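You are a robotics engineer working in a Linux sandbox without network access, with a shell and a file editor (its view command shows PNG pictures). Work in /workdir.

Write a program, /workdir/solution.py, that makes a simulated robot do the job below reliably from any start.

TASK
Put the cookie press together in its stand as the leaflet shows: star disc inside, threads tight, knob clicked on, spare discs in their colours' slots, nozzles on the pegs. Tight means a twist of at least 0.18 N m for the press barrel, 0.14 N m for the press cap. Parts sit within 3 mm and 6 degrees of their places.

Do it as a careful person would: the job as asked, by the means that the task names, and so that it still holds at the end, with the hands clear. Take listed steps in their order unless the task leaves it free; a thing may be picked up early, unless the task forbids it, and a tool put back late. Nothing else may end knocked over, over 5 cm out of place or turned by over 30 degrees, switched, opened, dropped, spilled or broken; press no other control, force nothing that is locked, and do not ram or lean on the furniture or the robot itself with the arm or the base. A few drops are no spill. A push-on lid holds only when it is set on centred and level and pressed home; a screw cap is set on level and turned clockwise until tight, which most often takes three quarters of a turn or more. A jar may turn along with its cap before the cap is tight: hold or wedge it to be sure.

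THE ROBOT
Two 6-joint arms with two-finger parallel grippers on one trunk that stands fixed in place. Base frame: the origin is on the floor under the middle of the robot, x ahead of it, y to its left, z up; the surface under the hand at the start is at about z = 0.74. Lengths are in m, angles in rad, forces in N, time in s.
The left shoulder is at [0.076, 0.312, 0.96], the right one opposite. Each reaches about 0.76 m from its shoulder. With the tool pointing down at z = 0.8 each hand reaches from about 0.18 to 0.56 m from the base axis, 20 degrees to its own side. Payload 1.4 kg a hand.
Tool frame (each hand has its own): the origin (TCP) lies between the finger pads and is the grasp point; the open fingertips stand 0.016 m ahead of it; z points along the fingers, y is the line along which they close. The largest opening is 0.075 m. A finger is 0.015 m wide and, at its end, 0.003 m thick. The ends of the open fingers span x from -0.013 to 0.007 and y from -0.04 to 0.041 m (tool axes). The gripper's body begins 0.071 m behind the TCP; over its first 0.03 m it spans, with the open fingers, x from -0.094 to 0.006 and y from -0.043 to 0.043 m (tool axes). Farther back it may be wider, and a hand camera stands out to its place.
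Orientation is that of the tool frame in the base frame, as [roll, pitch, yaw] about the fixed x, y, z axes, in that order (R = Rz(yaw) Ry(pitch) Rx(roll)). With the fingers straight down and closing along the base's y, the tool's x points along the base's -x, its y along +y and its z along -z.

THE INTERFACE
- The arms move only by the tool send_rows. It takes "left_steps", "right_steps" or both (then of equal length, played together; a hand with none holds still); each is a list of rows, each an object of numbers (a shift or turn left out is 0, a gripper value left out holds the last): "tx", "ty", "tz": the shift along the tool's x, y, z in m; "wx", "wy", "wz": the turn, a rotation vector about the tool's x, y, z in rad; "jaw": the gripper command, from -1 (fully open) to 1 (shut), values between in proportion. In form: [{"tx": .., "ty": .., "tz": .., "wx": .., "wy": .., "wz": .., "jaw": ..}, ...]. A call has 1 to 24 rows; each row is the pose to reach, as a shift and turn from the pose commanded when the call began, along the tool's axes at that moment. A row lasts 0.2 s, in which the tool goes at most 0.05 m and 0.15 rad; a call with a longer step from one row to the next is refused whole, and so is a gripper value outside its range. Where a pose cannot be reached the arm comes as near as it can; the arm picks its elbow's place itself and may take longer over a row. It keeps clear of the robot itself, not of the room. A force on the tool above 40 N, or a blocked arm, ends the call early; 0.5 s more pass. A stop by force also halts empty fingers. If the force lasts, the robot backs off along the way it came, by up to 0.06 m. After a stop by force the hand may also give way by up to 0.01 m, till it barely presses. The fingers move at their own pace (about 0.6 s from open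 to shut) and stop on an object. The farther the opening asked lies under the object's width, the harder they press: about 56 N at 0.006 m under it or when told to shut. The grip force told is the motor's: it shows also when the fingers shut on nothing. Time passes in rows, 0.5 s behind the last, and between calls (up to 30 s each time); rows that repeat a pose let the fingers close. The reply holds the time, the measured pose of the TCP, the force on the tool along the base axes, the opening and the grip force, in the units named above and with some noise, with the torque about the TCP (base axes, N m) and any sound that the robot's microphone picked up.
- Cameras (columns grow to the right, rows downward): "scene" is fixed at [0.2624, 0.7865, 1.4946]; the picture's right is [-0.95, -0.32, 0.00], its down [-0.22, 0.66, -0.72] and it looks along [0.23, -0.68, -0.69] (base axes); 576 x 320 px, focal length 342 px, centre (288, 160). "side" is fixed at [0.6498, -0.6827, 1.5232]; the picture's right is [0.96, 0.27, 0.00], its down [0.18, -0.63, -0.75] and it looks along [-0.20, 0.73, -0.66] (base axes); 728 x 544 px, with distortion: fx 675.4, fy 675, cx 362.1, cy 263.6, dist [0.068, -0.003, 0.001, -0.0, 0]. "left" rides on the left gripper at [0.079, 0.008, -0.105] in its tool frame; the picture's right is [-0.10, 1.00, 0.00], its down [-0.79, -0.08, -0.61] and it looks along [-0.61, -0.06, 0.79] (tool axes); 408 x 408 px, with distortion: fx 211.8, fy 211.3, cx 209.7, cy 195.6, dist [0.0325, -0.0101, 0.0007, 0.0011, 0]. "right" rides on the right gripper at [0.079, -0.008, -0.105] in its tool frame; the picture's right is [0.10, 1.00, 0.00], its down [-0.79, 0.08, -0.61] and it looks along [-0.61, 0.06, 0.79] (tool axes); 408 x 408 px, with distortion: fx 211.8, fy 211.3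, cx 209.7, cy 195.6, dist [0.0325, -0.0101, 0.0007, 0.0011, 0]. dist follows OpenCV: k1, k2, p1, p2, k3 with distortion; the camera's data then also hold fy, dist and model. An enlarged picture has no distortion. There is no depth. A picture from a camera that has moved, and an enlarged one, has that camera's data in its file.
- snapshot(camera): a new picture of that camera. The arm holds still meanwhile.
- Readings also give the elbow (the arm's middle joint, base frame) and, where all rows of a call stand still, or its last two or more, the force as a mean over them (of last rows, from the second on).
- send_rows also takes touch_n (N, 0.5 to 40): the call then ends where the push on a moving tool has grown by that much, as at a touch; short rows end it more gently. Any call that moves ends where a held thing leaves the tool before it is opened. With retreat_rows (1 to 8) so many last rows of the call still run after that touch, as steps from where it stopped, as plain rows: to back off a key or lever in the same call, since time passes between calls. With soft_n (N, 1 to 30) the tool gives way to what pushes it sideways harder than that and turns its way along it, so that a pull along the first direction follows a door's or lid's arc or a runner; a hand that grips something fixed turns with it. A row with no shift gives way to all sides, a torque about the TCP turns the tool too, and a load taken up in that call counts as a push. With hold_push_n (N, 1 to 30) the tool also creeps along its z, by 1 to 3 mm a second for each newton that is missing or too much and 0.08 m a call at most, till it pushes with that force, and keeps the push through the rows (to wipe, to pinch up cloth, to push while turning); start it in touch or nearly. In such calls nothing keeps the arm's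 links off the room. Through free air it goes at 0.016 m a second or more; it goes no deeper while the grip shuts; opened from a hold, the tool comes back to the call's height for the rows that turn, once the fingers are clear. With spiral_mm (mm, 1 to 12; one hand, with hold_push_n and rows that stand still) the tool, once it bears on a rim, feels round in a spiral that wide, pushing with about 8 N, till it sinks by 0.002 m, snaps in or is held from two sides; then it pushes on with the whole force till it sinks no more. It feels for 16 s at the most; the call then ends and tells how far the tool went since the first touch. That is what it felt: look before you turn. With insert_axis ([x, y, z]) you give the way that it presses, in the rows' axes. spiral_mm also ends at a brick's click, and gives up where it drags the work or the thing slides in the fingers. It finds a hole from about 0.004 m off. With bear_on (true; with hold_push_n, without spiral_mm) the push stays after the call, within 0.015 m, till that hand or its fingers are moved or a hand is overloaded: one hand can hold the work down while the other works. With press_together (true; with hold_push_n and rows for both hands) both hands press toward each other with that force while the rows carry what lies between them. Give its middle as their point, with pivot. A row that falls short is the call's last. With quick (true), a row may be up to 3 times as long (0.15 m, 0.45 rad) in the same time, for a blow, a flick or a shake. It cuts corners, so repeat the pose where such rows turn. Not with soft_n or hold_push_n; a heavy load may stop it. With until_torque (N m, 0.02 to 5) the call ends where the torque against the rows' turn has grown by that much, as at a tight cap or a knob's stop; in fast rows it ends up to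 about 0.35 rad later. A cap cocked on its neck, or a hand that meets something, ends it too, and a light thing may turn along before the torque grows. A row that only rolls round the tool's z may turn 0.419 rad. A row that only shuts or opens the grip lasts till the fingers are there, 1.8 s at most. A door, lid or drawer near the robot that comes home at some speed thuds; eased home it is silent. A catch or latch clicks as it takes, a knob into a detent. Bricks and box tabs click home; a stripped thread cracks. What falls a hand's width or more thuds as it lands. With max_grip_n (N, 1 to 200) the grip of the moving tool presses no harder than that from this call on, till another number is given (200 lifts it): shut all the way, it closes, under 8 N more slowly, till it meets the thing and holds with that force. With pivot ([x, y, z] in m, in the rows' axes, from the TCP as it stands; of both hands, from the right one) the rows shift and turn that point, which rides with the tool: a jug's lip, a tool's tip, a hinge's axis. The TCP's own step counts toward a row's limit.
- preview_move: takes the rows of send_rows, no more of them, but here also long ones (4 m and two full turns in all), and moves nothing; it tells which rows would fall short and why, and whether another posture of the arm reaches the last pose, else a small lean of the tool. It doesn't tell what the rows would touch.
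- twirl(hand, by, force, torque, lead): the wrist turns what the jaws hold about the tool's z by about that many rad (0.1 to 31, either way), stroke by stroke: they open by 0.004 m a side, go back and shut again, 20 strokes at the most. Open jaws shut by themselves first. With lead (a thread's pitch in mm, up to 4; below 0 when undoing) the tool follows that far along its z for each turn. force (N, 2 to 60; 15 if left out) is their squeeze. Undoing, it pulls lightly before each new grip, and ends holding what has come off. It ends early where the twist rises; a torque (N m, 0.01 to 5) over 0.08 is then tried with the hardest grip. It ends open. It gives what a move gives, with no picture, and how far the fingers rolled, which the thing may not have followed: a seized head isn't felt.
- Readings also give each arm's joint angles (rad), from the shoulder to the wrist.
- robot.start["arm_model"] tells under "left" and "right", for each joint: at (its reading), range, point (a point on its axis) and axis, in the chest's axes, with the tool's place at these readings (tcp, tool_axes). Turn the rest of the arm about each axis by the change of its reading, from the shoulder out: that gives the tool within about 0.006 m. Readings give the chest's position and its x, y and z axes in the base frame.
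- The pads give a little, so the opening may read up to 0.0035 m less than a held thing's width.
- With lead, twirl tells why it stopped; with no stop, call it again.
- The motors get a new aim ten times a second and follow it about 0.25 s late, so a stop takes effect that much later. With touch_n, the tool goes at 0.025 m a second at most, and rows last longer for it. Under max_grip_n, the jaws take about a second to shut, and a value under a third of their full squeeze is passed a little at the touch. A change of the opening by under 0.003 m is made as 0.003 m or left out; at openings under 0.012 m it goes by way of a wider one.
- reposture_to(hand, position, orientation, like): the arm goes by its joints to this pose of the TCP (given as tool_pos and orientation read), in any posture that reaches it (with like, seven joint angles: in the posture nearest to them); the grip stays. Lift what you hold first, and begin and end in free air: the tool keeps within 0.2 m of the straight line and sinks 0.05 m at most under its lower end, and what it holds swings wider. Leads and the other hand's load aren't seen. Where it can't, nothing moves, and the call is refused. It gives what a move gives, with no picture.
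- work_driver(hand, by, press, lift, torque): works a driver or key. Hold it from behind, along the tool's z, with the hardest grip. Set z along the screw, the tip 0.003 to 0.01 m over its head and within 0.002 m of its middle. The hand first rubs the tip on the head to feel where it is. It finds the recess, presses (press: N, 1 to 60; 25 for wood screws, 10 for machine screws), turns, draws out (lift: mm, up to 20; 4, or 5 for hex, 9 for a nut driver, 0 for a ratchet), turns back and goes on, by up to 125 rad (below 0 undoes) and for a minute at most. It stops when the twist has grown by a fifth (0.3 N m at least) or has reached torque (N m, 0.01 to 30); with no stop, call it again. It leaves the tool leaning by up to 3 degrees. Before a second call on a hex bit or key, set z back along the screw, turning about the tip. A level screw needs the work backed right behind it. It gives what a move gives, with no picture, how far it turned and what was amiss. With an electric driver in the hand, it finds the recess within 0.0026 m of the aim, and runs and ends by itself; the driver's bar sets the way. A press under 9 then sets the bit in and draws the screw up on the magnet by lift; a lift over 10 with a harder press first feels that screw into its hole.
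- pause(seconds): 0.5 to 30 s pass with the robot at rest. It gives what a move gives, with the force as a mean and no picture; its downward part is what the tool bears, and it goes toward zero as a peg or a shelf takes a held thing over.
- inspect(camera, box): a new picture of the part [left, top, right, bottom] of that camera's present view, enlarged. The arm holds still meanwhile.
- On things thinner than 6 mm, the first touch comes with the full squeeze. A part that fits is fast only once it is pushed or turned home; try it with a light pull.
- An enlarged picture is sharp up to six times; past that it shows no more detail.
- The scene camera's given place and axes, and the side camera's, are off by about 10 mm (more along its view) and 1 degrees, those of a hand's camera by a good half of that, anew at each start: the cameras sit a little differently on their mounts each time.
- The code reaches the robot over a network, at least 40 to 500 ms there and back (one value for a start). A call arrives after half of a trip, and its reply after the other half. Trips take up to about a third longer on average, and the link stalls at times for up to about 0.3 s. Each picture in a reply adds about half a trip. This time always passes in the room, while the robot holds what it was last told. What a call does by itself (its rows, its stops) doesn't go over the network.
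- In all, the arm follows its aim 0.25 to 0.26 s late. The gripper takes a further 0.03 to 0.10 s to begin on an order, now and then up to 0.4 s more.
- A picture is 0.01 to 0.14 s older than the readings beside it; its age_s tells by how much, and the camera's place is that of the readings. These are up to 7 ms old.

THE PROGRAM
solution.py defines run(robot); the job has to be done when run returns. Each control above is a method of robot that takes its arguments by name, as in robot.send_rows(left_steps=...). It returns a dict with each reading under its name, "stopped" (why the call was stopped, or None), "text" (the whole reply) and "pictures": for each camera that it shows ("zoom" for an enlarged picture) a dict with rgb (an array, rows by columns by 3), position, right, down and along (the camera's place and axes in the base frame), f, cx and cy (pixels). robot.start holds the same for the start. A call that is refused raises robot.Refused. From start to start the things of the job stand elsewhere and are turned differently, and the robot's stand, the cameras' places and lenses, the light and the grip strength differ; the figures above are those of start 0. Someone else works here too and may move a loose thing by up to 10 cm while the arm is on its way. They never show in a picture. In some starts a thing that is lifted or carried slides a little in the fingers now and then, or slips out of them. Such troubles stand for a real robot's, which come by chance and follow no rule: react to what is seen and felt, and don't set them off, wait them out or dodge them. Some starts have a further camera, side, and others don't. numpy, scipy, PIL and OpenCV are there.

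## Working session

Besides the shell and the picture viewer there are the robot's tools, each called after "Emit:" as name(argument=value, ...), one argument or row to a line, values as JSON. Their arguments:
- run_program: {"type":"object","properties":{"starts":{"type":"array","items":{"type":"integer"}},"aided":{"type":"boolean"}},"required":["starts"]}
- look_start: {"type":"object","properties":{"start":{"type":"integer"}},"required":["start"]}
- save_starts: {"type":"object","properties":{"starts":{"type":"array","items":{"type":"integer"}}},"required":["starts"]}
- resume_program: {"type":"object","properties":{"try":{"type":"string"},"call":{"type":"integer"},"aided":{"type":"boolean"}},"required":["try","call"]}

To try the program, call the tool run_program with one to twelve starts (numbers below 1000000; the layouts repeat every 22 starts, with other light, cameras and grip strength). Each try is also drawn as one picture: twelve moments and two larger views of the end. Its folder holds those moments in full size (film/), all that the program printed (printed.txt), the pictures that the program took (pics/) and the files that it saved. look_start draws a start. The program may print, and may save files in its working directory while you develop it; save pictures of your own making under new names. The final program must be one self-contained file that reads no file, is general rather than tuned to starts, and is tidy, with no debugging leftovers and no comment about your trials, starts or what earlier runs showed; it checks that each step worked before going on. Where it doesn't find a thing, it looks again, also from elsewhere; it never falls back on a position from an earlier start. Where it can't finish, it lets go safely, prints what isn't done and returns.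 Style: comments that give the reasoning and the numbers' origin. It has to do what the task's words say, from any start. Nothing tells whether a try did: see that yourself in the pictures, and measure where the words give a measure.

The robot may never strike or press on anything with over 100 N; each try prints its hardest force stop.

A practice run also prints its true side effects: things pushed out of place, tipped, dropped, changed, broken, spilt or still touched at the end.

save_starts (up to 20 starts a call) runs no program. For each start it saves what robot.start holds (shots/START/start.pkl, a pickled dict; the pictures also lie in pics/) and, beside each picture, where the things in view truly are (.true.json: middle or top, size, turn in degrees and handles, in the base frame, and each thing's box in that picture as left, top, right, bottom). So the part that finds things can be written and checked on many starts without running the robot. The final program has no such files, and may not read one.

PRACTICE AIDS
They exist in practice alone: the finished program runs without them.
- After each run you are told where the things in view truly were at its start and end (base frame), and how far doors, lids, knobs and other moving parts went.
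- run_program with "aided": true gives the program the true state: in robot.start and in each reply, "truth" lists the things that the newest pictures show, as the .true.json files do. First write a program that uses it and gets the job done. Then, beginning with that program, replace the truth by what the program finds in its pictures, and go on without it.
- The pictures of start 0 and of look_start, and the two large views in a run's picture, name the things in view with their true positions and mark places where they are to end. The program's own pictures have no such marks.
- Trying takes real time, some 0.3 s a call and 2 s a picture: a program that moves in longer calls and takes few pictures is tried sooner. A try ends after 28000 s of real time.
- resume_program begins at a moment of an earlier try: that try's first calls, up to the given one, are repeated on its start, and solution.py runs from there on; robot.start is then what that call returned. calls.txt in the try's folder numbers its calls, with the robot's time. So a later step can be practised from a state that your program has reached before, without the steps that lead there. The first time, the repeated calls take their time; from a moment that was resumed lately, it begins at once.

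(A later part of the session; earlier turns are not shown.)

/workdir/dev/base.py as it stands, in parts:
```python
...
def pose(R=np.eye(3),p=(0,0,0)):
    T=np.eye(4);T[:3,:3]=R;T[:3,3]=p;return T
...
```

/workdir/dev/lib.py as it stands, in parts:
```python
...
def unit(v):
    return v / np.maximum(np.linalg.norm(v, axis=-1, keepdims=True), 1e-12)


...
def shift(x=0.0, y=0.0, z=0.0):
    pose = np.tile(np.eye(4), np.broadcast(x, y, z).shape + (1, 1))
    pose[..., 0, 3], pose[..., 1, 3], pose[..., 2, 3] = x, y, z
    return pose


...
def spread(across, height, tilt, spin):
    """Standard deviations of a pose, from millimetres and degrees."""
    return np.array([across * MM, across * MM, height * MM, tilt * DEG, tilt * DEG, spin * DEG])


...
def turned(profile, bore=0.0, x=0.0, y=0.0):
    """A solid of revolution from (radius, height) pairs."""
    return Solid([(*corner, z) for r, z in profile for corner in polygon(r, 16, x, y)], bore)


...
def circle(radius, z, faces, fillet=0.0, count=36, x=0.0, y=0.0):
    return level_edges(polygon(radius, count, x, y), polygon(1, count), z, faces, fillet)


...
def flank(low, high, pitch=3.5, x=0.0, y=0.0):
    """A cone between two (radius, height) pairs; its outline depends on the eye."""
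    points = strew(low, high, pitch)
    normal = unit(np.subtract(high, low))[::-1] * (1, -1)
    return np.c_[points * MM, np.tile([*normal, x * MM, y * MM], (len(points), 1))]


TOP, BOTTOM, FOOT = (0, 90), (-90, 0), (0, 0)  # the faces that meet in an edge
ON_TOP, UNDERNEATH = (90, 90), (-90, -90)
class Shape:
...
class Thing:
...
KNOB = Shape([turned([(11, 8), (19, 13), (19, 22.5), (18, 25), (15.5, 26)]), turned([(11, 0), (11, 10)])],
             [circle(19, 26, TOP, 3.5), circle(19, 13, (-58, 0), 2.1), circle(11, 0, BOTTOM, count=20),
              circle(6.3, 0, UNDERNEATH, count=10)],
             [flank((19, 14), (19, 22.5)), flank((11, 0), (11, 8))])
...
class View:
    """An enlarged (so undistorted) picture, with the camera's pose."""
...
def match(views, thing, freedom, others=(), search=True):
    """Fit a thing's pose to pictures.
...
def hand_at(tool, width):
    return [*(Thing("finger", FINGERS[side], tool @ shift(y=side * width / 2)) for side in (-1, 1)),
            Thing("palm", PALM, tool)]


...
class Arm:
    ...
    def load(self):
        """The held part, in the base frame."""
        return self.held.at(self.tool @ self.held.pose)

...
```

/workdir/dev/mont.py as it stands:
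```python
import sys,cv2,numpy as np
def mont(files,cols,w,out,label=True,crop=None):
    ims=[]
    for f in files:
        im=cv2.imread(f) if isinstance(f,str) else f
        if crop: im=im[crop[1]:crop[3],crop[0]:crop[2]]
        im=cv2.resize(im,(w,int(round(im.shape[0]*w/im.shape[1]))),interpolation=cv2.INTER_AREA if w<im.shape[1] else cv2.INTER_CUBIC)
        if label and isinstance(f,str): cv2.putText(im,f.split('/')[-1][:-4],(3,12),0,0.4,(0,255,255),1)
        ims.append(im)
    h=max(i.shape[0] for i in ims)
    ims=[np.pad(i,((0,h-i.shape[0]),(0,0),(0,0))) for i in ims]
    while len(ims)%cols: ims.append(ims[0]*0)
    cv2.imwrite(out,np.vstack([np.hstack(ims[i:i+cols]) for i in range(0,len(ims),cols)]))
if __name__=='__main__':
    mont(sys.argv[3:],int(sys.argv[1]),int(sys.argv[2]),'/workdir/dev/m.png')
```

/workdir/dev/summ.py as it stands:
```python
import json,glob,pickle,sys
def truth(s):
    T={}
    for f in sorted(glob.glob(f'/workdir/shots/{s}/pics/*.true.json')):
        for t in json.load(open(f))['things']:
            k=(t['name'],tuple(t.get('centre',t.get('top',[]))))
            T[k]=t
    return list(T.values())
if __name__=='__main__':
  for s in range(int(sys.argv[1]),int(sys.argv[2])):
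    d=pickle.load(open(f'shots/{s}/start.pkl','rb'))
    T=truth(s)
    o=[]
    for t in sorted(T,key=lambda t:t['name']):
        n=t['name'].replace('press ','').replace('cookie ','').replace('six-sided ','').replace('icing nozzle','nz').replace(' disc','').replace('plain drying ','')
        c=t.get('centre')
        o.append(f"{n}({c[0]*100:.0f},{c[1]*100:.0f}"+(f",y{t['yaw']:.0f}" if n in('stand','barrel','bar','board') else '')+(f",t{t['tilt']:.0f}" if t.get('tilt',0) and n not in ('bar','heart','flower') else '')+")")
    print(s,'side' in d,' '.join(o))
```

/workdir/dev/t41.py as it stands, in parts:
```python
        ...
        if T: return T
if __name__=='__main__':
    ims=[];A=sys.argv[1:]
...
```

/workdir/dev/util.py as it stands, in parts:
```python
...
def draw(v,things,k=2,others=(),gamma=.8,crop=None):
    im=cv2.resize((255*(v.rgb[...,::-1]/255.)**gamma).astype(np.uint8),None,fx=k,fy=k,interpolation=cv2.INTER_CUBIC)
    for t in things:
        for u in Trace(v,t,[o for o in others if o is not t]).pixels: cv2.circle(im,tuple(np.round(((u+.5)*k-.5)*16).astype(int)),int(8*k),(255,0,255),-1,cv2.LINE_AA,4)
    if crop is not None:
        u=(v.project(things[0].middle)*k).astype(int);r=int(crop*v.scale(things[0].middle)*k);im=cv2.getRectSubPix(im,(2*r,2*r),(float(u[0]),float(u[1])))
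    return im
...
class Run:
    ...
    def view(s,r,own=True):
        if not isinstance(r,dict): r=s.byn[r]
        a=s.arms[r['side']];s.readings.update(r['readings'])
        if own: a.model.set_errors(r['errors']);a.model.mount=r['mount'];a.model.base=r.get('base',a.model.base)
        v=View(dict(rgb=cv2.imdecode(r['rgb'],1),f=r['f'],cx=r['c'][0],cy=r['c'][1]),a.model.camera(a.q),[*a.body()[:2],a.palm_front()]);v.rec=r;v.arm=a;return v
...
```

```bash
cd /workdir && cat src/80_job.py; cat dev/build.py dev/m0.py dev/util.py dev/ed.py
```

```text
# --------------------------------------------------------------------------
# The job.
# --------------------------------------------------------------------------

@dataclass
class Seat:
    pose: np.ndarray  # in the stand's frame
    entry: float  # mm above where it is let go, at which a part is clear of what it goes into
    guided: float  # mm above there from which it is guided, and is pressed instead of steered
    guides: tuple = ()  # the parts that it meets on its way in
    push: float = LIGHT
    snaps: bool = False
    sink: float = 0  # mm that it sinks after it is let go
    twist: float = 0  # N m, from the task
    wrench: list = None  # the grips to screw it by
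    leeway: float = 1  # times the task's 3 mm and 6 degrees, by which it may seem to be off

    @property
    def rise(self):
        """How far above its place the hand must be able to hold the part."""
        return self.entry * MM + 0.02


# In the order of the leaflet's steps. A slot does not centre its disc, so the cameras'
# error is taken off its leeway; the black knob is hard to measure, but its click vouches for it.
SEATS = {
    **{f"{colour} disc": Seat(on_edge(SLOT_X, y, DECK), 14, 2, leeway=0.8)
       for colour, y in zip(("red", "blue", "green"), SLOT_YS)},
    **{name: Seat(shift(x * MM, y * MM, DECK * MM), 13, 4) for name, (x, y) in zip(NOZZLES, PEGS)},
    "ring": Seat(shift(z=DECK * MM), 8, 2),
    # The ring has no room for fingers beside the disc, so that is let go just over its mouth.
    "star disc": Seat(shift(z=21 * MM), 0, 0, ("ring",), push=0, sink=23),
    "barrel": Seat(shift(z=23 * MM), 9, 2, ("ring",), sink=6.5, twist=0.18, wrench=side_grips(48, 72, 6, 0, (-90, 90))),
    "plunger": Seat(shift(z=23.3 * MM), 85, 81, ("barrel",), FIRM),
    "cap": Seat(shift(z=96 * MM), 35, 3, ("plunger", "barrel"), sink=5.5, twist=0.14,
                wrench=side_grips(58, 9, 9, 0, (-90, 90))),
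    "knob": Seat(shift(z=124 * MM), 12, 5, ("plunger",), FIRM, snaps=True, leeway=1.5),
}
SPARES, PRESS = [*SEATS][:3], [*SEATS][6:]  # each part of the press goes onto the one before
# Parts that are hardly to be seen once another is on.
ENCLOSED = {"ring": "barrel", "star disc": "barrel", "plunger": "barrel", "barrel": "cap"}
PATIENCE = 6  # setbacks with one part before it is given up


class Job:
    def __init__(self, robot):
        self.troubles = Setback, robot.Refused, ValueError  # the last where there is nothing to choose from
        self.bench = Bench(robot)
        self.calibration = Calibration(self.bench)
        self.survey = Survey(self.bench)
        self.planner = Planner(self.bench)
        self.eyes = Eyes(self.bench)
        self.hands = Hands(self.bench, self.planner, self.eyes)
        self.done, self.setbacks, self.drags = set(), Counter(), Counter()
        self.arrow = 0  # how clearly the barrel's arrow was read

    def seat(self, name, above=0.0):
        pose = shift(z=above * MM) @ self.bench.things["stand"].pose @ SEATS[name].pose
        return Thing(name, KINDS[name].shape, pose)

    def sits(self, name, across, above, tilt):
        """Whether a part is at its seat, within so many millimetres and degrees."""
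        if name not in self.bench.things:
            return False
        step = KINDS[name].offset(self.seat(name), self.bench.things[name]) / spread(1, 1, 1, 1)
        return np.hypot(*step[:2]) < across and -5 < step[2] < above and np.linalg.norm(step[3:]) < tilt

    def sits_right(self, name, above=2.5):
        return self.sits(name, 3 * SEATS[name].leeway, above * max(SEATS[name].leeway, 1), 6 * SEATS[name].leeway)

    def take_stock(self):
        """Find the things, and see whether what was done still holds."""
        things = self.bench.things
        self.calibration.run()
        self.survey.look_round()
        things.update({name: self.seat(name) for name in self.done})
        if not self.bench.loads():  # a held part hides too much
            things.pop("towel", None)
            for name in KINDS:
                if not {name, ENCLOSED.get(name)} <= self.done:
                    self.survey.find_part(name, self.seat(name).pose)
                if name in self.done and self.sits(name, 5, 5, 15):
                    things[name] = self.seat(name)
                elif name in self.done:
                    self.done.remove(name)
                    if name in PRESS and self.done & {*PRESS[2:]}:
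                        self.setbacks[name] = PATIENCE  # screwed parts cannot be taken one by one
            self.survey.find_towel()
            self.arrow = 0
            if "barrel" in things and "barrel" not in self.done:
                others = self.bench.around("barrel")
                self.heed_arrow(sum(arrow_sense(view, things["barrel"], others) for view in self.survey.views))
        self.bench.explored, self.survey.views = True, []

    def heed_arrow(self, sense):
        """The barrel's ends look alike; only its printed arrow tells which is to be up."""
        self.arrow = abs(sense)
        if sense < 0:
            self.bench.things["barrel"] = upended(self.bench.things["barrel"])

    def seek_arrow(self, arm):
        """Look from both sides where the barrel lies; in the hand, look at what was underneath."""
        if arm:
            self.hands.show_barrel(arm)
            self.arrow = 1
        for sign in (1, -1):
            if not self.arrow:
                barrel = self.bench.things["barrel"]
                self.bench.park_both()
                self.heed_arrow(self.eyes.arrow_from(barrel, sign * unit(np.cross(barrel.axis, UP))))

    def make_way(self, thing, target):
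        """Move the loose part that keeps the hands from another, or else drag that one."""
        things = self.bench.things
        loose = [things[name] for name in KINDS if name in {*things} - {thing.name, *self.done} and KINDS[name].steady]
        for blocker in loose:
            if np.linalg.norm(blocker.middle - thing.middle) < 0.22:  # the length of a hand
                del things[blocker.name]
                steps, _ = self.planner.plan(thing, target, SEATS[thing.name].rise, 0)
                things[blocker.name] = blocker
                if steps:
                    on_end = [tilt for tilt in KINDS[blocker.name].steady if tilt % 180 == 0]  # or it may roll off
                    hold = self.planner.best_hold(blocker, self.planner.stops(blocker.name, on_end))
                    note("blocker", blocker.name, show(hold))
                    self.hands.take(hold, blocker)
                    return self.hands.put_aside(hold.arm)
        self.hands.rake(thing)
        self.drags[thing.name] += 1
        self.setbacks[thing.name] -= self.drags[thing.name] <= PATIENCE  # a drag is progress, for a while
        raise Setback(f"the {thing.name} had to be dragged")

    def bring(self, target):
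        """Get a part into a hand in which it can go to its target. Returns that arm."""
        for _ in range(8):
            arm = self.bench.holder()
            if not arm and target.name not in self.bench.things:
                raise Setback(f"the {target.name} is not to be seen")
            if target.name == "barrel" and not self.arrow:
                self.seek_arrow(arm)
            start = hold_of(arm) if arm else self.bench.things[target.name]
            steps, cost = self.planner.plan(start, target, SEATS[target.name].rise, 0.3 * max(self.setbacks[target.name] - 1, 0))
            note("plan", target.name, cost, *map(show, steps))
            if not steps and arm:
                break
            if not steps:
                self.make_way(start, target)
            elif steps[0] is target:
                return arm
            elif not arm:
                self.hands.take(steps[0], start)
            elif isinstance(steps[0], Hold):
                self.hands.pass_over(start, steps[0])
            else:
                self.hands.set_down(arm, steps[0])
        raise Setback(f"no way to get the {target.name} to its place")

    def insert(self, name):
        seat = SEATS[name]
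        goal = self.seat(name, seat.sink)
        if name == "star disc" and self.sits(name, 8, 12, 40):  # caught in the ring, where no fingers get round it
            self.done.remove("ring")
            del self.bench.things[name]
            self.hands.empty(self.bench.things["ring"])
            self.fit("ring")
            raise Setback(f"the {name} had to be tipped out")
        if seat.push == FIRM and self.sits(name, 20, seat.guided + 2, 20):
            # A push fit that has begun to take must not be lifted: the press would come along.
            hold = self.planner.best_hold(self.eyes.examine(name), [goal])
            self.hands.seize(hold, self.bench.things[name])
            arm = hold.arm
            tool = displaced(arm.load, KINDS[name].offset(arm.load, goal)).pose @ inverse(arm.held.pose)
            point = arm.held.pose[:3, 3]
        else:
            arm = self.bring(goal)
            tool, point = self.hands.line_up(arm, goal, seat, [self.seat(guide) for guide in seat.guides])
        if seat.push == FIRM:
            try:
                home = self.hands.lower(arm, tool, point, seat)
            finally:
                self.hands.let_go(arm)
            if seat.snaps and not home:
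                raise Setback(f"the {name} does not click")
        elif seat.push:
            if not self.hands.lower(arm, tool, point, seat):
                self.eyes.check_load(arm, self.eyes.watching(arm.load))
                if arm.load.middle[2] > goal.middle[2] + 3 * MM:
                    raise Setback(f"the {name} does not go in")
            if name in SPARES:
                self.hands.centre(arm, goal)
            else:
                self.hands.let_go(arm)
        elif np.linalg.norm(arm.miss(tool, point)[:2]) > 1 * MM:  # its play in the ring
            raise Setback(f"the {name} is not over the ring")
        else:
            arm.release(arm.width + PLAY)
            arm.withdraw()
            self.bench.things[name] = self.seat(name)

    def fit(self, name):
        """Do a part's step of the leaflet, going on from wherever that has got to."""
        seat = SEATS[name]
        loose = seat.sink * (seat.twist > 0) + 2.5
        if self.sits(name, 6, loose + 4, 15):
            self.eyes.examine(name)
        if seat.snaps or not self.sits_right(name, loose):
            self.insert(name)
            self.eyes.examine(name)
        note("INSERTED", name, KINDS[name].offset(self.seat(name), self.bench.things[name]) / spread(1, 1, 1, 1), tr(name, "stand"))
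        if seat.twist and self.sits(name, 4, loose, 6):
            self.hands.screw(self.seat(name, seat.sink / 2), seat.wrench, seat.twist)
            self.bench.things[name] = self.seat(name)
            self.eyes.examine(name)
            note("SCREWED", name, KINDS[name].offset(self.seat(name), self.bench.things[name]) / spread(1, 1, 1, 1), tr(name, "stand"))
        if not self.sits_right(name):
            raise Setback(f"the {name} does not sit right")
        self.bench.things[name] = self.seat(name)
        self.done.add(name)

    def check_spares(self):
        """A touch or a jolt can set a disc rolling, by less than a panorama shows."""
        for name in SPARES:
            self.eyes.examine(name)
            note("SPARE", name, KINDS[name].offset(self.seat(name), self.bench.things[name]) / spread(1, 1, 1, 1))
            if not self.sits_right(name):
                self.done.remove(name)
                self.setbacks[name] += 1

    def back_off(self):
        """Get the hands clear after a setback. Every second time, start afresh with a held part."""
        for arm in self.bench.arms:
            if arm.width < EMPTY:
                arm.held = None
        for arm in sorted(self.bench.arms, key=lambda arm: arm.held is not None):
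            with suppress(*self.troubles):
                if len(self.bench.loads()) == 2:
                    self.hands.let_go(arm)
                elif arm.clearance(arm.q[None], arm.width, self.bench.obstacles(arm), arm.held) < 0.015:
                    arm.glide(LIFT * UP if arm.held else rotate(arm.tool, STANDOFF[:3, 3]), PADS)
                if arm.held and self.setbacks[arm.held.name] in ((2, 4) if KINDS[arm.held.name].steady else ()) + (PATIENCE,):
                    self.hands.put_aside(arm)

    def pending(self):
        """The steps that are left and can be tried; a part that is in a hand goes first."""
        names = [name for name in SEATS if name not in self.done and self.setbacks[name] < PATIENCE]
        names = [name for name in names if name not in PRESS or self.done >= {*PRESS[:PRESS.index(name)]}]
        held = [load.name for load in self.bench.loads()]
        return [name for name in names if name in held or not held]

    def run(self):
        """Take stock and do what is left, till a fresh look shows that nothing is left."""
        while self.setbacks["survey"] < PATIENCE:
            step = "survey"
            try:
                self.take_stock()
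                if not self.pending():
                    break
                while self.pending():
                    step = self.pending()[0]
                    note(checkpoint(self, step))
                    self.fit(step)
                    if step in (*SPARES, "knob") and self.done >= {*SPARES}:
                        self.check_spares()
                self.setbacks[step] += 1
            except self.troubles as trouble:
                print(f"Setback: {trouble}")
                note("SETBACK", step, trouble, traceback.extract_tb(trouble.__traceback__)[-4:])
                self.setbacks[step] += 1
                self.back_off()
        for arm in self.bench.arms * 2:
            with suppress(*self.troubles):
                if arm.held:
                    self.hands.put_aside(arm)
                self.bench.park(arm)
        missing = [name for name in SEATS if name not in self.done]
        print(f"Not done: {', '.join(missing)}" if missing else "The cookie press is put together.")


def run(robot):
    Job(robot).run()
"""build.py [final | <devmain file>]: concatenate src into solution.py"""
import glob,sys
src=''.join(open(f).read() for f in sorted(glob.glob('/workdir/src/*.py')))
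open('/workdir/dev/lib.py','w').write(src+'\n\ndef note(*a,**k): pass\n')
if len(sys.argv)>1:
    if sys.argv[1]=='final':
        out=''.join(l for l in src.splitlines(True) if not l.strip().startswith('note(')).rstrip()+'\n'
    else:
        out=src+'\n'+open('/workdir/dev/hooks.py').read()+'\n'+open(sys.argv[1]).read()+'\nrun=wrap(run)\n'
    open('/workdir/solution.py','w').write(out)

import sys,os,glob,json,pickle,time
sys.path.insert(0,'/workdir/dev')
os.system('python3 /workdir/dev/build.py')
import lib
from lib import *
from mont import mont
from summ import truth
np.set_printoptions(precision=3,suppress=True,linewidth=200)
def picture(f):
    c={k:(np.array(v) if isinstance(v,list) else v) for k,v in json.load(open(f[:-4]+'.json')).items()}
    im=cv2.imread(f)[...,::-1]
    if 'dist' in c:
        K=np.array([[c['f'],0,c['cx']-.5],[0,c.get('fy',c['f']),c['cy']-.5],[0,0,1]]);K2=K.copy();K2[1,1]=c['f']
        m=cv2.initUndistortRectifyMap(K,c['dist'].astype(float),None,K2,im.shape[1::-1],cv2.CV_32FC1);im=cv2.remap(im,*m,cv2.INTER_CUBIC,borderMode=cv2.BORDER_REPLICATE)
    c['rgb']=im;return c
def draw(v,things,k=2,others=(),gamma=.8,crop=None):
    im=cv2.resize((255*(v.rgb[...,::-1]/255.)**gamma).astype(np.uint8),None,fx=k,fy=k,interpolation=cv2.INTER_CUBIC)
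    for t in things:
        for u in Trace(v,t,[o for o in others if o is not t]).pixels: cv2.circle(im,tuple(np.round(((u+.5)*k-.5)*16).astype(int)),int(8*k),(255,0,255),-1,cv2.LINE_AA,4)
    if crop is not None:
        u=(v.project(things[0].middle)*k).astype(int);r=int(crop*v.scale(things[0].middle)*k);im=cv2.getRectSubPix(im,(2*r,2*r),(float(u[0]),float(u[1])))
    return im
def rundir(n): return glob.glob(f'/workdir/runs/{int(n[0]):03d}_start{n[1]}' if isinstance(n,tuple) else f'/workdir/runs/{int(n):03d}_*')[0]
class Fake:
    class Refused(Exception): pass
    def __init__(s,start): s.start=start
class Run:
    def __init__(s,n):
        s.dir=rundir(n);s.__dict__.update(pickle.load(open(s.dir+'/log.pkl','rb')));s.no=int(s.dir.split('start')[-1].split('_')[0])
        s.start=(s.extra or {}).get('start',s.start);s.readings=dict(s.start);s.arms={h:Arm(Fake(s.start),h,s.readings) for h in('left','right')};s.byn={v['n']:v for v in s.views}
    def view(s,r,own=True):
        if not isinstance(r,dict): r=s.byn[r]
        a=s.arms[r['side']];s.readings.update(r['readings'])
        if own: a.model.set_errors(r['errors']);a.model.mount=r['mount'];a.model.base=r.get('base',a.model.base)
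        v=View(dict(rgb=cv2.imdecode(r['rgb'],1),f=r['f'],cx=r['c'][0],cy=r['c'][1]),a.model.camera(a.q),[*a.body()[:2],a.palm_front()]);v.rec=r;v.arm=a;return v
def offline(folder,n):
    """the job as it stood at a checkpoint"""
    src=open('/workdir/dev/hooks.py').read();ns=vars(lib);ns['pickle']=pickle;exec(src[src.index("exec(open"):],ns)
    return ns['restore'](Fake(None),folder,n)
def sub(p,*pairs):
    p='/workdir/src/'+p if not p.startswith('/') else p
    import glob;p=glob.glob(p+'*')[0];s=open(p).read()
    for a,b in zip(pairs[::2],pairs[1::2]):
        if isinstance(a,tuple):
            i=s.index(a[0]);j=s.index(a[1],i+1) if a[1] else len(s);s=s[:i]+b+s[j:]
        else:
            assert s.count(a)==1,(p,s.count(a),a);s=s.replace(a,b)
    open(p,'w').write(s)
```

```bash
cd /workdir && cat dev/hooks.py dev/vw.py dev/ev.py; ls dev; ls runs | tail -20
```

```text
import pickle, time, traceback
np.set_printoptions(precision=1,suppress=True,linewidth=200)
class _Rec:
    def __init__(s,r):
        s.r=r;s.start=r.start;s.Refused=r.Refused;s.log=[];s.views=[];s.n=0;s.t=r.start.get('t',0);s.truth=r.start.get('truth');s.simreal=0
    def __getattr__(s,name):
        def f(**k):
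            s.n+=1;t=time.time();o=getattr(s.r,name)(**k);s.simreal+=time.time()-t;s.t=o.get('t',s.t)
            if o.get('truth'): s.truth=o['truth']
            s.log.append((s.n,name,k,{a:b for a,b in o.items() if a!='pictures'}))
            if name!='inspect':
                ex=[l for l in o['text'].split('\n') if not l.startswith(('t:','left_','right_','chest','left joints allow','right joints allow'))]
                if ex: note('   <<',name,' | '.join(ex))
            return o
        return f
_R=None;_F=None;_T0=time.time()
def tr(*words):
    al={'red disc':'heart','blue disc':'flower','green disc':'bar disc'};words=[al.get(w,'nozzle' if 'nozzle' in w else w) for w in words]
    return ' | '.join(f"{w} {t['centre']} y{t['yaw']:.0f} t{t['tilt']}" for w in words for t in _R.truth or [] if w in t['name'])
def fresh(arm,*words):
    if not _R.truth: return ''
    arm.look(box=(0,0,400,400));return tr(*words)
def note(*a,thing=None,views=1):
    if thing is not None:
        for v in _R.views[-views:]: v.setdefault('things',[]).append((thing.name,thing.pose.copy()))
    print(f'[{_R.n} {_R.t:.0f}s]',*[round(float(x),4) if isinstance(x,(float,np.floating)) else ' '.join(str(x).split()) if isinstance(x,np.ndarray) else x for x in a],file=_F,flush=True)
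_look=Arm.look;_pan=Arm.panorama
def _look2(self,*a,**k):
    v=_look(self,*a,**k)
    return v if 'box' in k else _keep(self,v)
Arm.panorama=lambda self,*a:_keep(self,_pan(self,*a))
def _keep(self,v):
    _R.views.append(dict(n=_R.n,side=self.side,q=self.q,width=self.width,pose=v.pose,mount=self.model.mount.copy(),rgb=cv2.imencode('.png',v.rgb)[1],f=v.focal,c=v.centre+.5,tag=globals().get('TAG'),errors=self.model.errors.copy(),base=self.model.base.copy(),truth=_R.log[-1][3].get('truth'),held=(self.held.name,self.held.pose.copy()) if self.held else None,readings={a:b for a,b in self.readings.items() if a.startswith(('left_','right_','chest'))}))
    return v
Arm.look=_look2
def wrap(f):
    def g(robot):
        global _R,_F
        _R=_Rec(robot);_F=open('log.txt','w')
        try: f(_R)
        except Exception:
            note(traceback.format_exc());print(traceback.format_exc()[-600:])
        finally:
            import resource;note('real',round(time.time()-_T0),'in calls',round(_R.simreal),'cpu',round(time.process_time()),'MB',resource.getrusage(0).ru_maxrss//1000)
            pickle.dump(dict(log=_R.log,views=_R.views,start=robot.start,extra=globals().get('EXTRA')),open('log.pkl','wb'))
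    return g
exec(open('/workdir/dev/world.py').read())
EXTRA={}
def _shapes(): return {k:v for k,v in globals().items() if isinstance(v,Shape)}
def checkpoint(job,label):
    b=job.bench;b.arms[0].call('pause',seconds=.5);S={id(v):k for k,v in _shapes().items()}
    enc=lambda t:(t.name,S.get(id(t.shape)) or [s.corners for s in t.shape.solids],t.pose.copy())
    EXTRA.setdefault('cp',{})[_R.n]=dict(label=label,things=[enc(t) for t in b.things.values()],readings={k:v for k,v in b.arms[0].readings.items() if k!='pictures'},done=set(job.done),arrow=job.arrow,setbacks=dict(job.setbacks),
        arms=[dict(errors=a.model.errors.copy(),mount=a.model.mount,base=a.model.base,held=a.held and enc(a.held),sight=list(job.calibration.sightings[a]),d={k:np.copy(getattr(a,k)) for k in('aim','lag')},known=a.aim_known) for a in b.arms])
    return 'CHECKPOINT '+label
def restore(robot,folder,n):
    L=pickle.load(open(f'/workdir/runs/{folder}/log.pkl','rb'));c=L['extra']['cp'][n];robot.start=L['extra'].get('start',L['start']);EXTRA['start']=robot.start;job=Job(robot);b=job.bench;robot.n=n
    dec=lambda e:Thing(e[0],_shapes()[e[1]] if isinstance(e[1],str) else Shape([Solid(c/MM) for c in e[1]]),e[2])
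    b.things.clear();b.things.update({e[0]:dec(e) for e in c['things']});b.arms[0].readings.update(c['readings']);job.done=set(c['done']);job.arrow=c.get('arrow',True);job.setbacks.update(c.get('setbacks',{}));b.explored=True
    for a,s in zip(b.arms,c['arms']):
        a.model.set_errors(s['errors']);a.model.mount=s['mount'];a.model.base=s.get('base',a.model.base);a.held=s['held'] and dec(s['held']);job.calibration.sightings[a]=s['sight'];a.__dict__.update(s['d']);a.aim_known=s['known']
    job.take_stock=lambda:job.__dict__.pop('take_stock')
    return job
def _one_thread():
    import ctypes
    cv2.setNumThreads(1)
        L=ctypes.CDLL(p)
        for f in('scipy_openblas_set_num_threads64_','scipy_openblas_set_num_threads','openblas_set_num_threads'):
            if hasattr(L,f): getattr(L,f)(1)
try: _one_thread()
except Exception: pass
"""vw.py run n1 n2 ...: recorded views with the fitted things"""
from util import *
r=Run(eval(sys.argv[1]));ims=[]
for n in sys.argv[2:]:
    rec=r.byn[int(n.rstrip('r'))];v=r.view(rec)
    ths=[Thing(a,KINDS[a].shape if a in KINDS else {'stand':STAND,'plain board':PLAIN_BOARD,'slotted board':SLOTTED_BOARD}[a],p) for a,p in rec.get('things',[]) if not n.endswith('r')]
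    im=draw(v,ths,2);cv2.putText(im,n,(5,30),0,1,(255,255,255),2);ims.append(im)
c=min(len(ims),3 if len(ims)<10 else 4);W=1500//max(c,2);ims=[cv2.resize(i,(W,W),interpolation=cv2.INTER_AREA) for i in ims];ims+=[ims[0]*0]*(-len(ims)%c)
cv2.imwrite('/workdir/dev/m.png',np.vstack([np.hstack(ims[i:i+c]) for i in range(0,len(ims),c)]))
"""ev.py RUN [START]: one line per part that had trouble"""
import sys,glob,re
for d in sorted(glob.glob(f'/workdir/runs/{int(sys.argv[1]):03d}_start{sys.argv[2] if len(sys.argv)>2 else "*"}')):
    E={};cur='-';bad=set();found={};first=True;last=''
    for l in open(d+'/log.txt'):
        m=re.match(r'\[(\d+) \d+s\] (.*)',l)
        if not m: continue
        n,t=m.groups();add=lambda s,k=None:E.setdefault(k or cur,[]).append(s)
        if t.startswith('CHECKPOINT'):
            cur=t[11:];first=True
            if cur in bad: add(f'@{n} '+found.get(cur,''))
        elif t.startswith('found'):
            m=re.match(r'found (\D+) ([-\d.]+) \[(.*)\] \[(.*)\]',t)
            if m: found[m[1]]=f'c{float(m[2]):.2f}('+','.join(f'{float(x):.0f}' for x in m[3].split())+f';{float(m[4].split()[2]):.1f})'
        elif t.startswith('plan') and first: first=False;m=re.match(r'plan \D+?([\d.]+|inf) ?(.*?) ?(\(\S*\))?$',t);add(f'p{float(m[1]):.1f} {m[2]}')
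        elif t.startswith('DROP'): add('DROP')
        elif t.startswith(('rake','blocker')): add(t.replace(cur,'')[:24]);bad.add(cur)
        elif t.startswith('SETBACK'):
            bad.add(cur);s=t.split(' [<')[0].replace('SETBACK ','').replace(cur,'').replace('the ','').strip()
            if 'drill' not in s: add('!'+('SLIP' if 'left tool' in s else ' '.join(s.split()[:4]))+f'[{n}]')
        elif t.startswith('real'): last=f'{n} calls {t}'
        elif 'Traceback' in t: add('CRASH');bad.add(cur)
    print('==',d.split('/')[-1],last)
    for k in E:
        if k in bad: print('  ',k+':',' '.join(E[k])[:int(__import__('os').environ.get('W',330))])
__pycache__
a.png
all.sh
b.png
base.py
build.py
cams6.pkl
e1.py
e10.py
e11.py
e2.py
e3.py
e4.py
e5.py
e6.py
e7.py
e8.py
e9.py
ed.py
ev.py
hooks.py
k.sh
kin0.py
lag.py
lg.py
lib.py
m.png
m0.py
m1.png
m1.py
m2.py
m3.py
m4.py
m5.py
m6.py
m_disc.py
m_drop.py
m_res.py
mock.py
mont.py
mv.py
pt.py
standfit.py
summ.py
t1.py
t10.py
t11.py
t12.py
t13.py
t14.py
t15.py
t16.py
t17.py
t18.py
t19.py
t2.py
t20.py
t21.py
t22.py
t23.py
t24.py
t25.py
t26.py
t27.py
t28.py
t29.py
t3.py
t30.py
t31.py
t32.py
t33.py
t34.py
t35.py
t36.py
t37.py
t38.py
t39.py
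t4.py
t40.py
t41.py
t42.py
t43.py
t44.py
t45.py
t46.py
t47.py
t48.py
t49.py
t5.py
t50.py
t6.py
t60.py
t61.py
t7.py
t8.py
t9.py
util.py
vis0.py
vw.py
world.py
039_start96
040_start101
041_start101
042_start101
043_start110
043_start111
043_start112
043_start113
043_start114
043_start115
043_start116
043_start117
044_start111
044_start118
044_start119
044_start120
044_start121
044_start122
044_start123
044_start124
```

```bash
cd /workdir && grep -h "spot knob" runs/043_start11[0-3]/log.txt | head -50
```

```text
[1577 2040s] spot knob 1 0.9093 43 [ 2.1 -1.4 -0.7 0.1 -1.9 -0.2]
[1583 2045s] spot knob 1 0.8962 48 [ 2.1 1.5 1. -0.1 -0.3 0. ]
[1594 2057s] spot knob 1 0.8383 50 [ 1.9 -0.7 0.4 -0.5 -3.7 0. ]
[1602 2066s] spot knob 2 0.7371 71 [-1.4 0.7 0.7 0.8 1. -0. ]
[1609 2073s] spot knob 2 0.6723 71 [ 0.1 -0.1 -0.1 0. -0.1 0. ]
[1630 2096s] spot knob 2 0.6446 94 [ 1.5 -0.1 -0.3 0.7 2.4 0. ]
[1247 1363s] spot knob 1 0.844 42 [ 1.4 -1.1 0.7 -1.9 -1. 0.5]
[1252 1367s] spot knob 1 0.7494 47 [-0.6 2. 0.6 -0.4 -0.2 0. ]
[1269 1383s] spot knob 1 0.7106 45 [ 1.1 0.8 -1.3 -0.8 -0.5 -0. ]
[1278 1394s] spot knob 2 0.6559 67 [-1.2 -1.3 0.6 -0.9 0.2 0. ]
[1285 1399s] spot knob 2 0.6154 67 [ 0.2 0.1 0. -0. -0.2 -0. ]
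[1307 1420s] spot knob 2 0.5675 90 [ 0.1 1.4 -0.2 -1.3 2. -0. ]
[1207 1742s] spot knob 1 0.6416 46 [-2. -3.4 2. -1. -0.6 -0.1]
[1213 1748s] spot knob 1 0.6482 46 [ 0.4 -0.1 0.7 -0.2 -0.1 -0. ]
[1225 1763s] spot knob 1 0.7523 42 [ 0.5 -2.3 -0.1 -3.3 -1.2 0.2]
[1232 1772s] spot knob 2 0.6361 72 [-3. 2. -0.3 -2. -3.6 0. ]
[1239 1781s] spot knob 2 0.6415 67 [ 0.2 0.9 1. 2.9 3.7 -0.2]
[1246 1789s] spot knob 2 0.6582 73 [ 0.2 -0.7 -0.9 -2.3 -3.5 0.1]
[1255 1798s] spot knob 2 0.5819 69 [ 0.1 0.5 0.8 2.1 3.2 -0.1]
[1277 1825s] spot knob 2 0.5458 96 [ 0.3 -2.6 -1.1 -1.7 1.3 0. ]
```

```bash
cd /workdir/dev && cat > t70.py <<'E'
"""collect knob views"""
from util import *
out=[]
for run,starts in ((43,range(110,118)),(44,[111,*range(118,125)])):
    for s in starts:
        r=Run((run,s))
        for rec in r.views:
            ths=[p for a,p in rec.get('things',[]) if a=='knob']
            if ths:
                v=r.view(rec);t=[t for t in rec['truth'] or [] if 'knob' in t['name']]
                out.append(dict(run=run,s=s,n=rec['n'],rgb=rec['rgb'],f=rec['f'],c=rec['c'],pose=v.pose,blockers=[(b.name,b.pose) for b in v.blockers],width=rec['width'],tool=v.arm.tool,held=rec['held'],knob=ths[-1],truth=t[0] if t else None))
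pickle.dump(out,open('knobs.pkl','wb'));print(len(out))
E
OPENBLAS_NUM_THREADS=1 python3 t70.py && OPENBLAS_NUM_THREADS=1 python3 vw.py "(43,112)" 1254 1255 1276 1277 1254r 1255r 1276r 1277r 1207
```

```text
200Traceback (most recent call last):
  File "/workdir/dev/vw.py", line 5, in <module>
    rec=r.byn[int(n.rstrip('r'))];v=r.view(rec)
        ~~~~~^^^^^^^^^^^^^^^^^^^^
KeyError: 1254
```

View /workdir/dev/m.png

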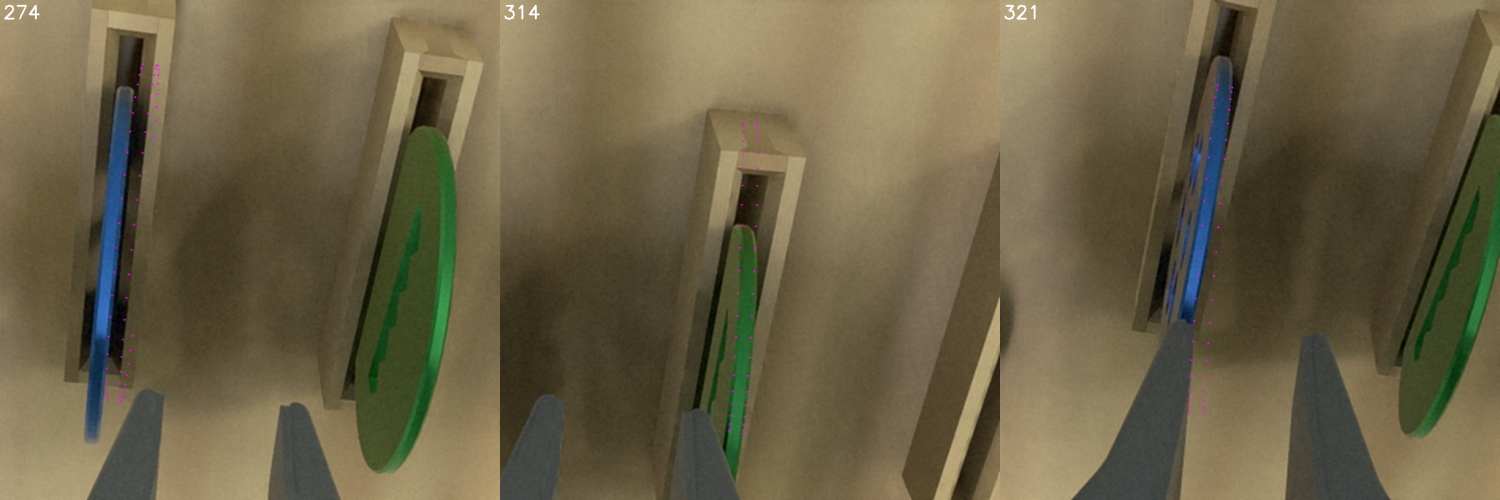

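```bash
cd /workdir/dev && cat > t71.py <<'E'
from util import *
K=pickle.load(open('knobs.pkl','rb'))
def view(k):
    return View(dict(rgb=cv2.imdecode(k['rgb'],1),f=k['f'],cx=k['c'][0],cy=k['c'][1]),k['pose'],hand_at(k['tool'],k['width'])[:2])
if __name__=='__main__':
    ims=[]
    el=[np.degrees(np.arcsin(unit(k['pose'][:3,3]-k['knob'][:3,3])@k['knob'][:3,2])) for k in K]
    idx=[i for i in np.argsort(el) if not K[i]['held'] and K[i]['truth'] and abs(K[i]['truth']['centre'][2]-.877)<.002]
    print(len(idx),np.round([el[i] for i in idx]))
    for i in idx[:3]+idx[8:9]+idx[14:15]+idx[-3:-2]:
        k=K[i];v=view(k);t=Thing('knob',KNOB,k['knob']);t=match([v],t,spread(1,1,.3,.1)).thing
        im=cv2.resize(draw(v,[t],3,gamma=.6,crop=.03),(500,500),interpolation=cv2.INTER_AREA);cv2.putText(im,f"{i} {el[i]:.0f}",(5,30),0,1,(255,255,255),2);ims.append(im)
    cv2.imwrite('m.png',np.vstack([np.hstack(ims[:3]),np.hstack(ims[3:])]))
E
OPENBLAS_NUM_THREADS=1 python3 t71.py
```

```text
42 [13. 20. 21. 23. 23. 25. 26. 26. 26. 27. 27. 27. 27. 27. 27. 28. 28. 28. 28. 28. 29. 29. 29. 29. 30. 30. 31. 31. 31. 31. 32. 32. 32. 32. 33. 35. 38. 38. 39. 39. 43. 45.]
```

View /workdir/dev/m.png

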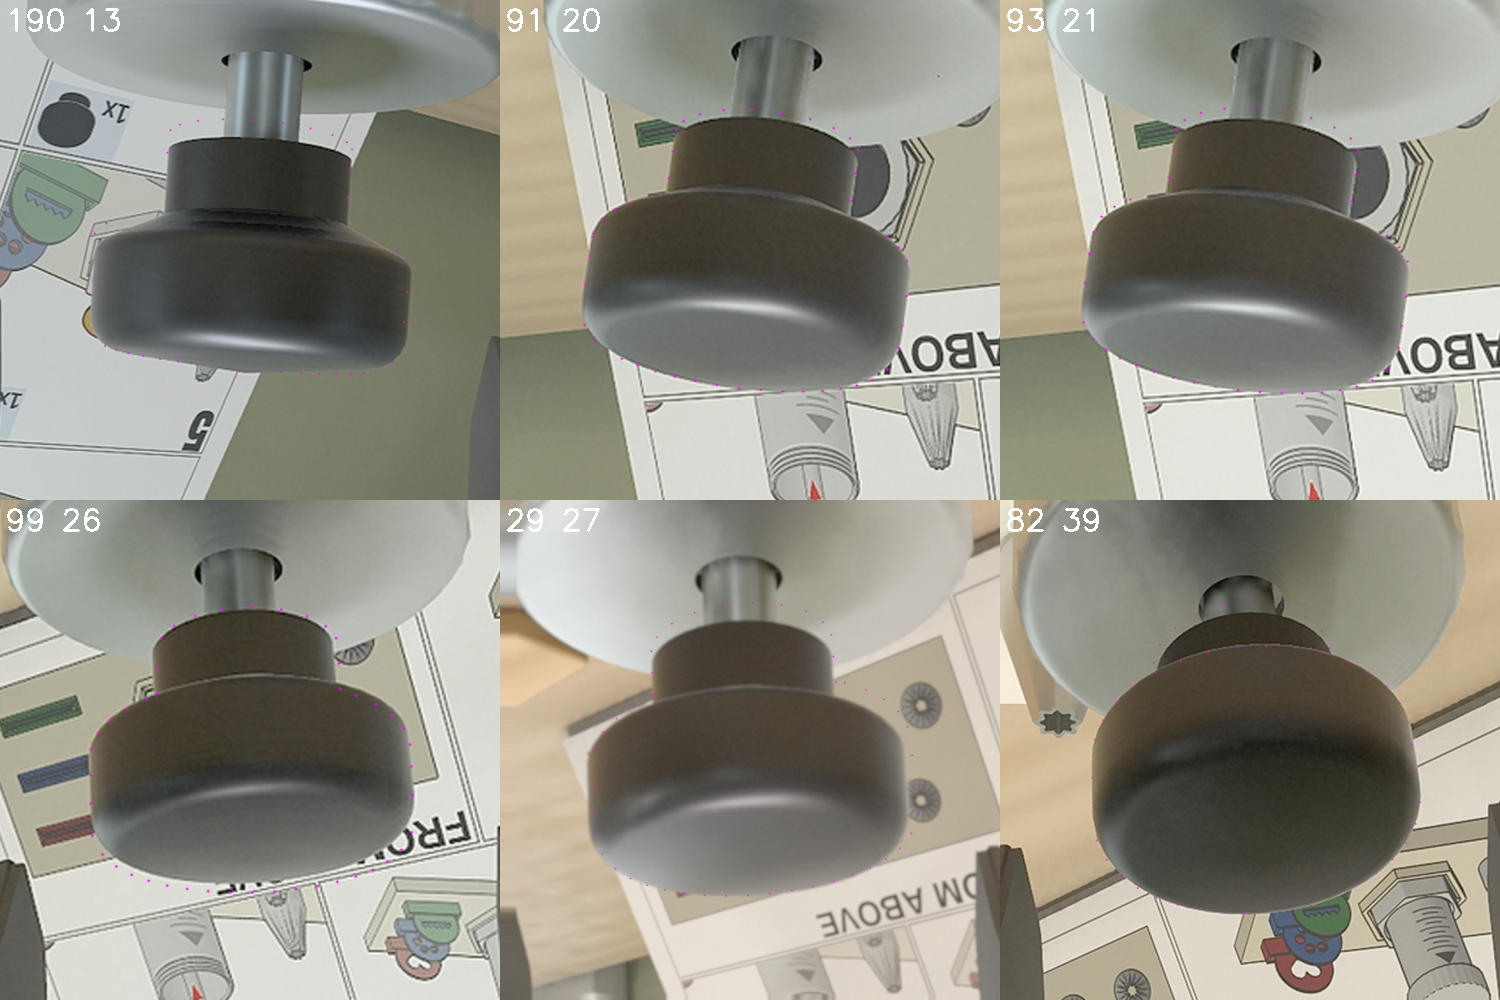

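```bash
cd /workdir/dev && cat > t72.py <<'E'
from t71 import *
print(K[0]['truth'])
def shape(p):
    H,R,rn,hn,hb,ft,fb=p;sl=-np.degrees(np.arctan2(R-rn,hb-hn))
    return Shape([turned([(rn,hn),(R,hb),(R,H-ft),(R-.3*ft,H-.3*ft),(R-ft,H)]),turned([(rn,0),(rn,hn+2)])],
      [circle(R,H,TOP,ft),circle(R,hb,(sl,0),fb),circle(rn,0,BOTTOM,count=20),circle(6.3,0,UNDERNEATH,count=10)],[flank((R,hb+1),(R,H-ft)),flank((rn,0),(rn,hn))])
idx=[i for i,k in enumerate(K) if not k['held'] and k['truth'] and abs(k['truth']['centre'][2]-.877)<.002][::2]
idx+=[i for i,k in enumerate(K) if not k['held'] and k['truth'] and k['truth']['centre'][2]<.8][::4]
V=[view(K[i]) for i in idx]
def ev(p,poses,first=False):
    S=shape(p);out=[];sc=[]
    for v,P in zip(V,poses):
        m=match([v],Thing('knob',S,P@shift(*-S.middle)),spread(1,1,2,.1),search=first);out.append(m.thing.pose@shift(*S.middle));sc.append(m.score)
    return np.mean(sc),out
poses=[K[i]['knob']@shift(z=.014) for i in idx]
print('old',ev([26,19,11,8,13,3.5,2.1],poses,True)[0])
p=np.array([24,19,11,8,12,3,2.]);s,poses=ev(p,poses,True);print(s)
for st in (.5,.25):
  for rep in range(2):
    for j in range(7):
        for d in(st,-st):
            while True:
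                q=p.copy();q[j]+=d*(2 if j>4 else 1)
                if q[j]<0: break
                s2,po=ev(q,poses)
                if s2>s+1e-3: p,s=q,s2
                else: break
    print(p,s)
E
OPENBLAS_NUM_THREADS=1 timeout 560 python3 t72.py
```

```text
{'name': 'press knob', 'centre': [0.467, -0.107, 0.763], 'size': [0.038, 0.038, 0.026], 'yaw': 100.0, 'tilt': 0, 'foot_top_z': [0.75, 0.776]}
old 0.6878144420094847
0.8754184608478882
[23.5 19.  11.   8.5 12.5  3.   1. ] 0.9084886996198481
[23.5 19.  11.   8.5 12.5  3.   1. ] 0.9084886996198481
[23.75 19.   11.    8.75 12.5   3.    1.  ] 0.9140119226995832
[23.75 19.   11.    8.75 12.5   3.    1.  ] 0.9140119226995832
```

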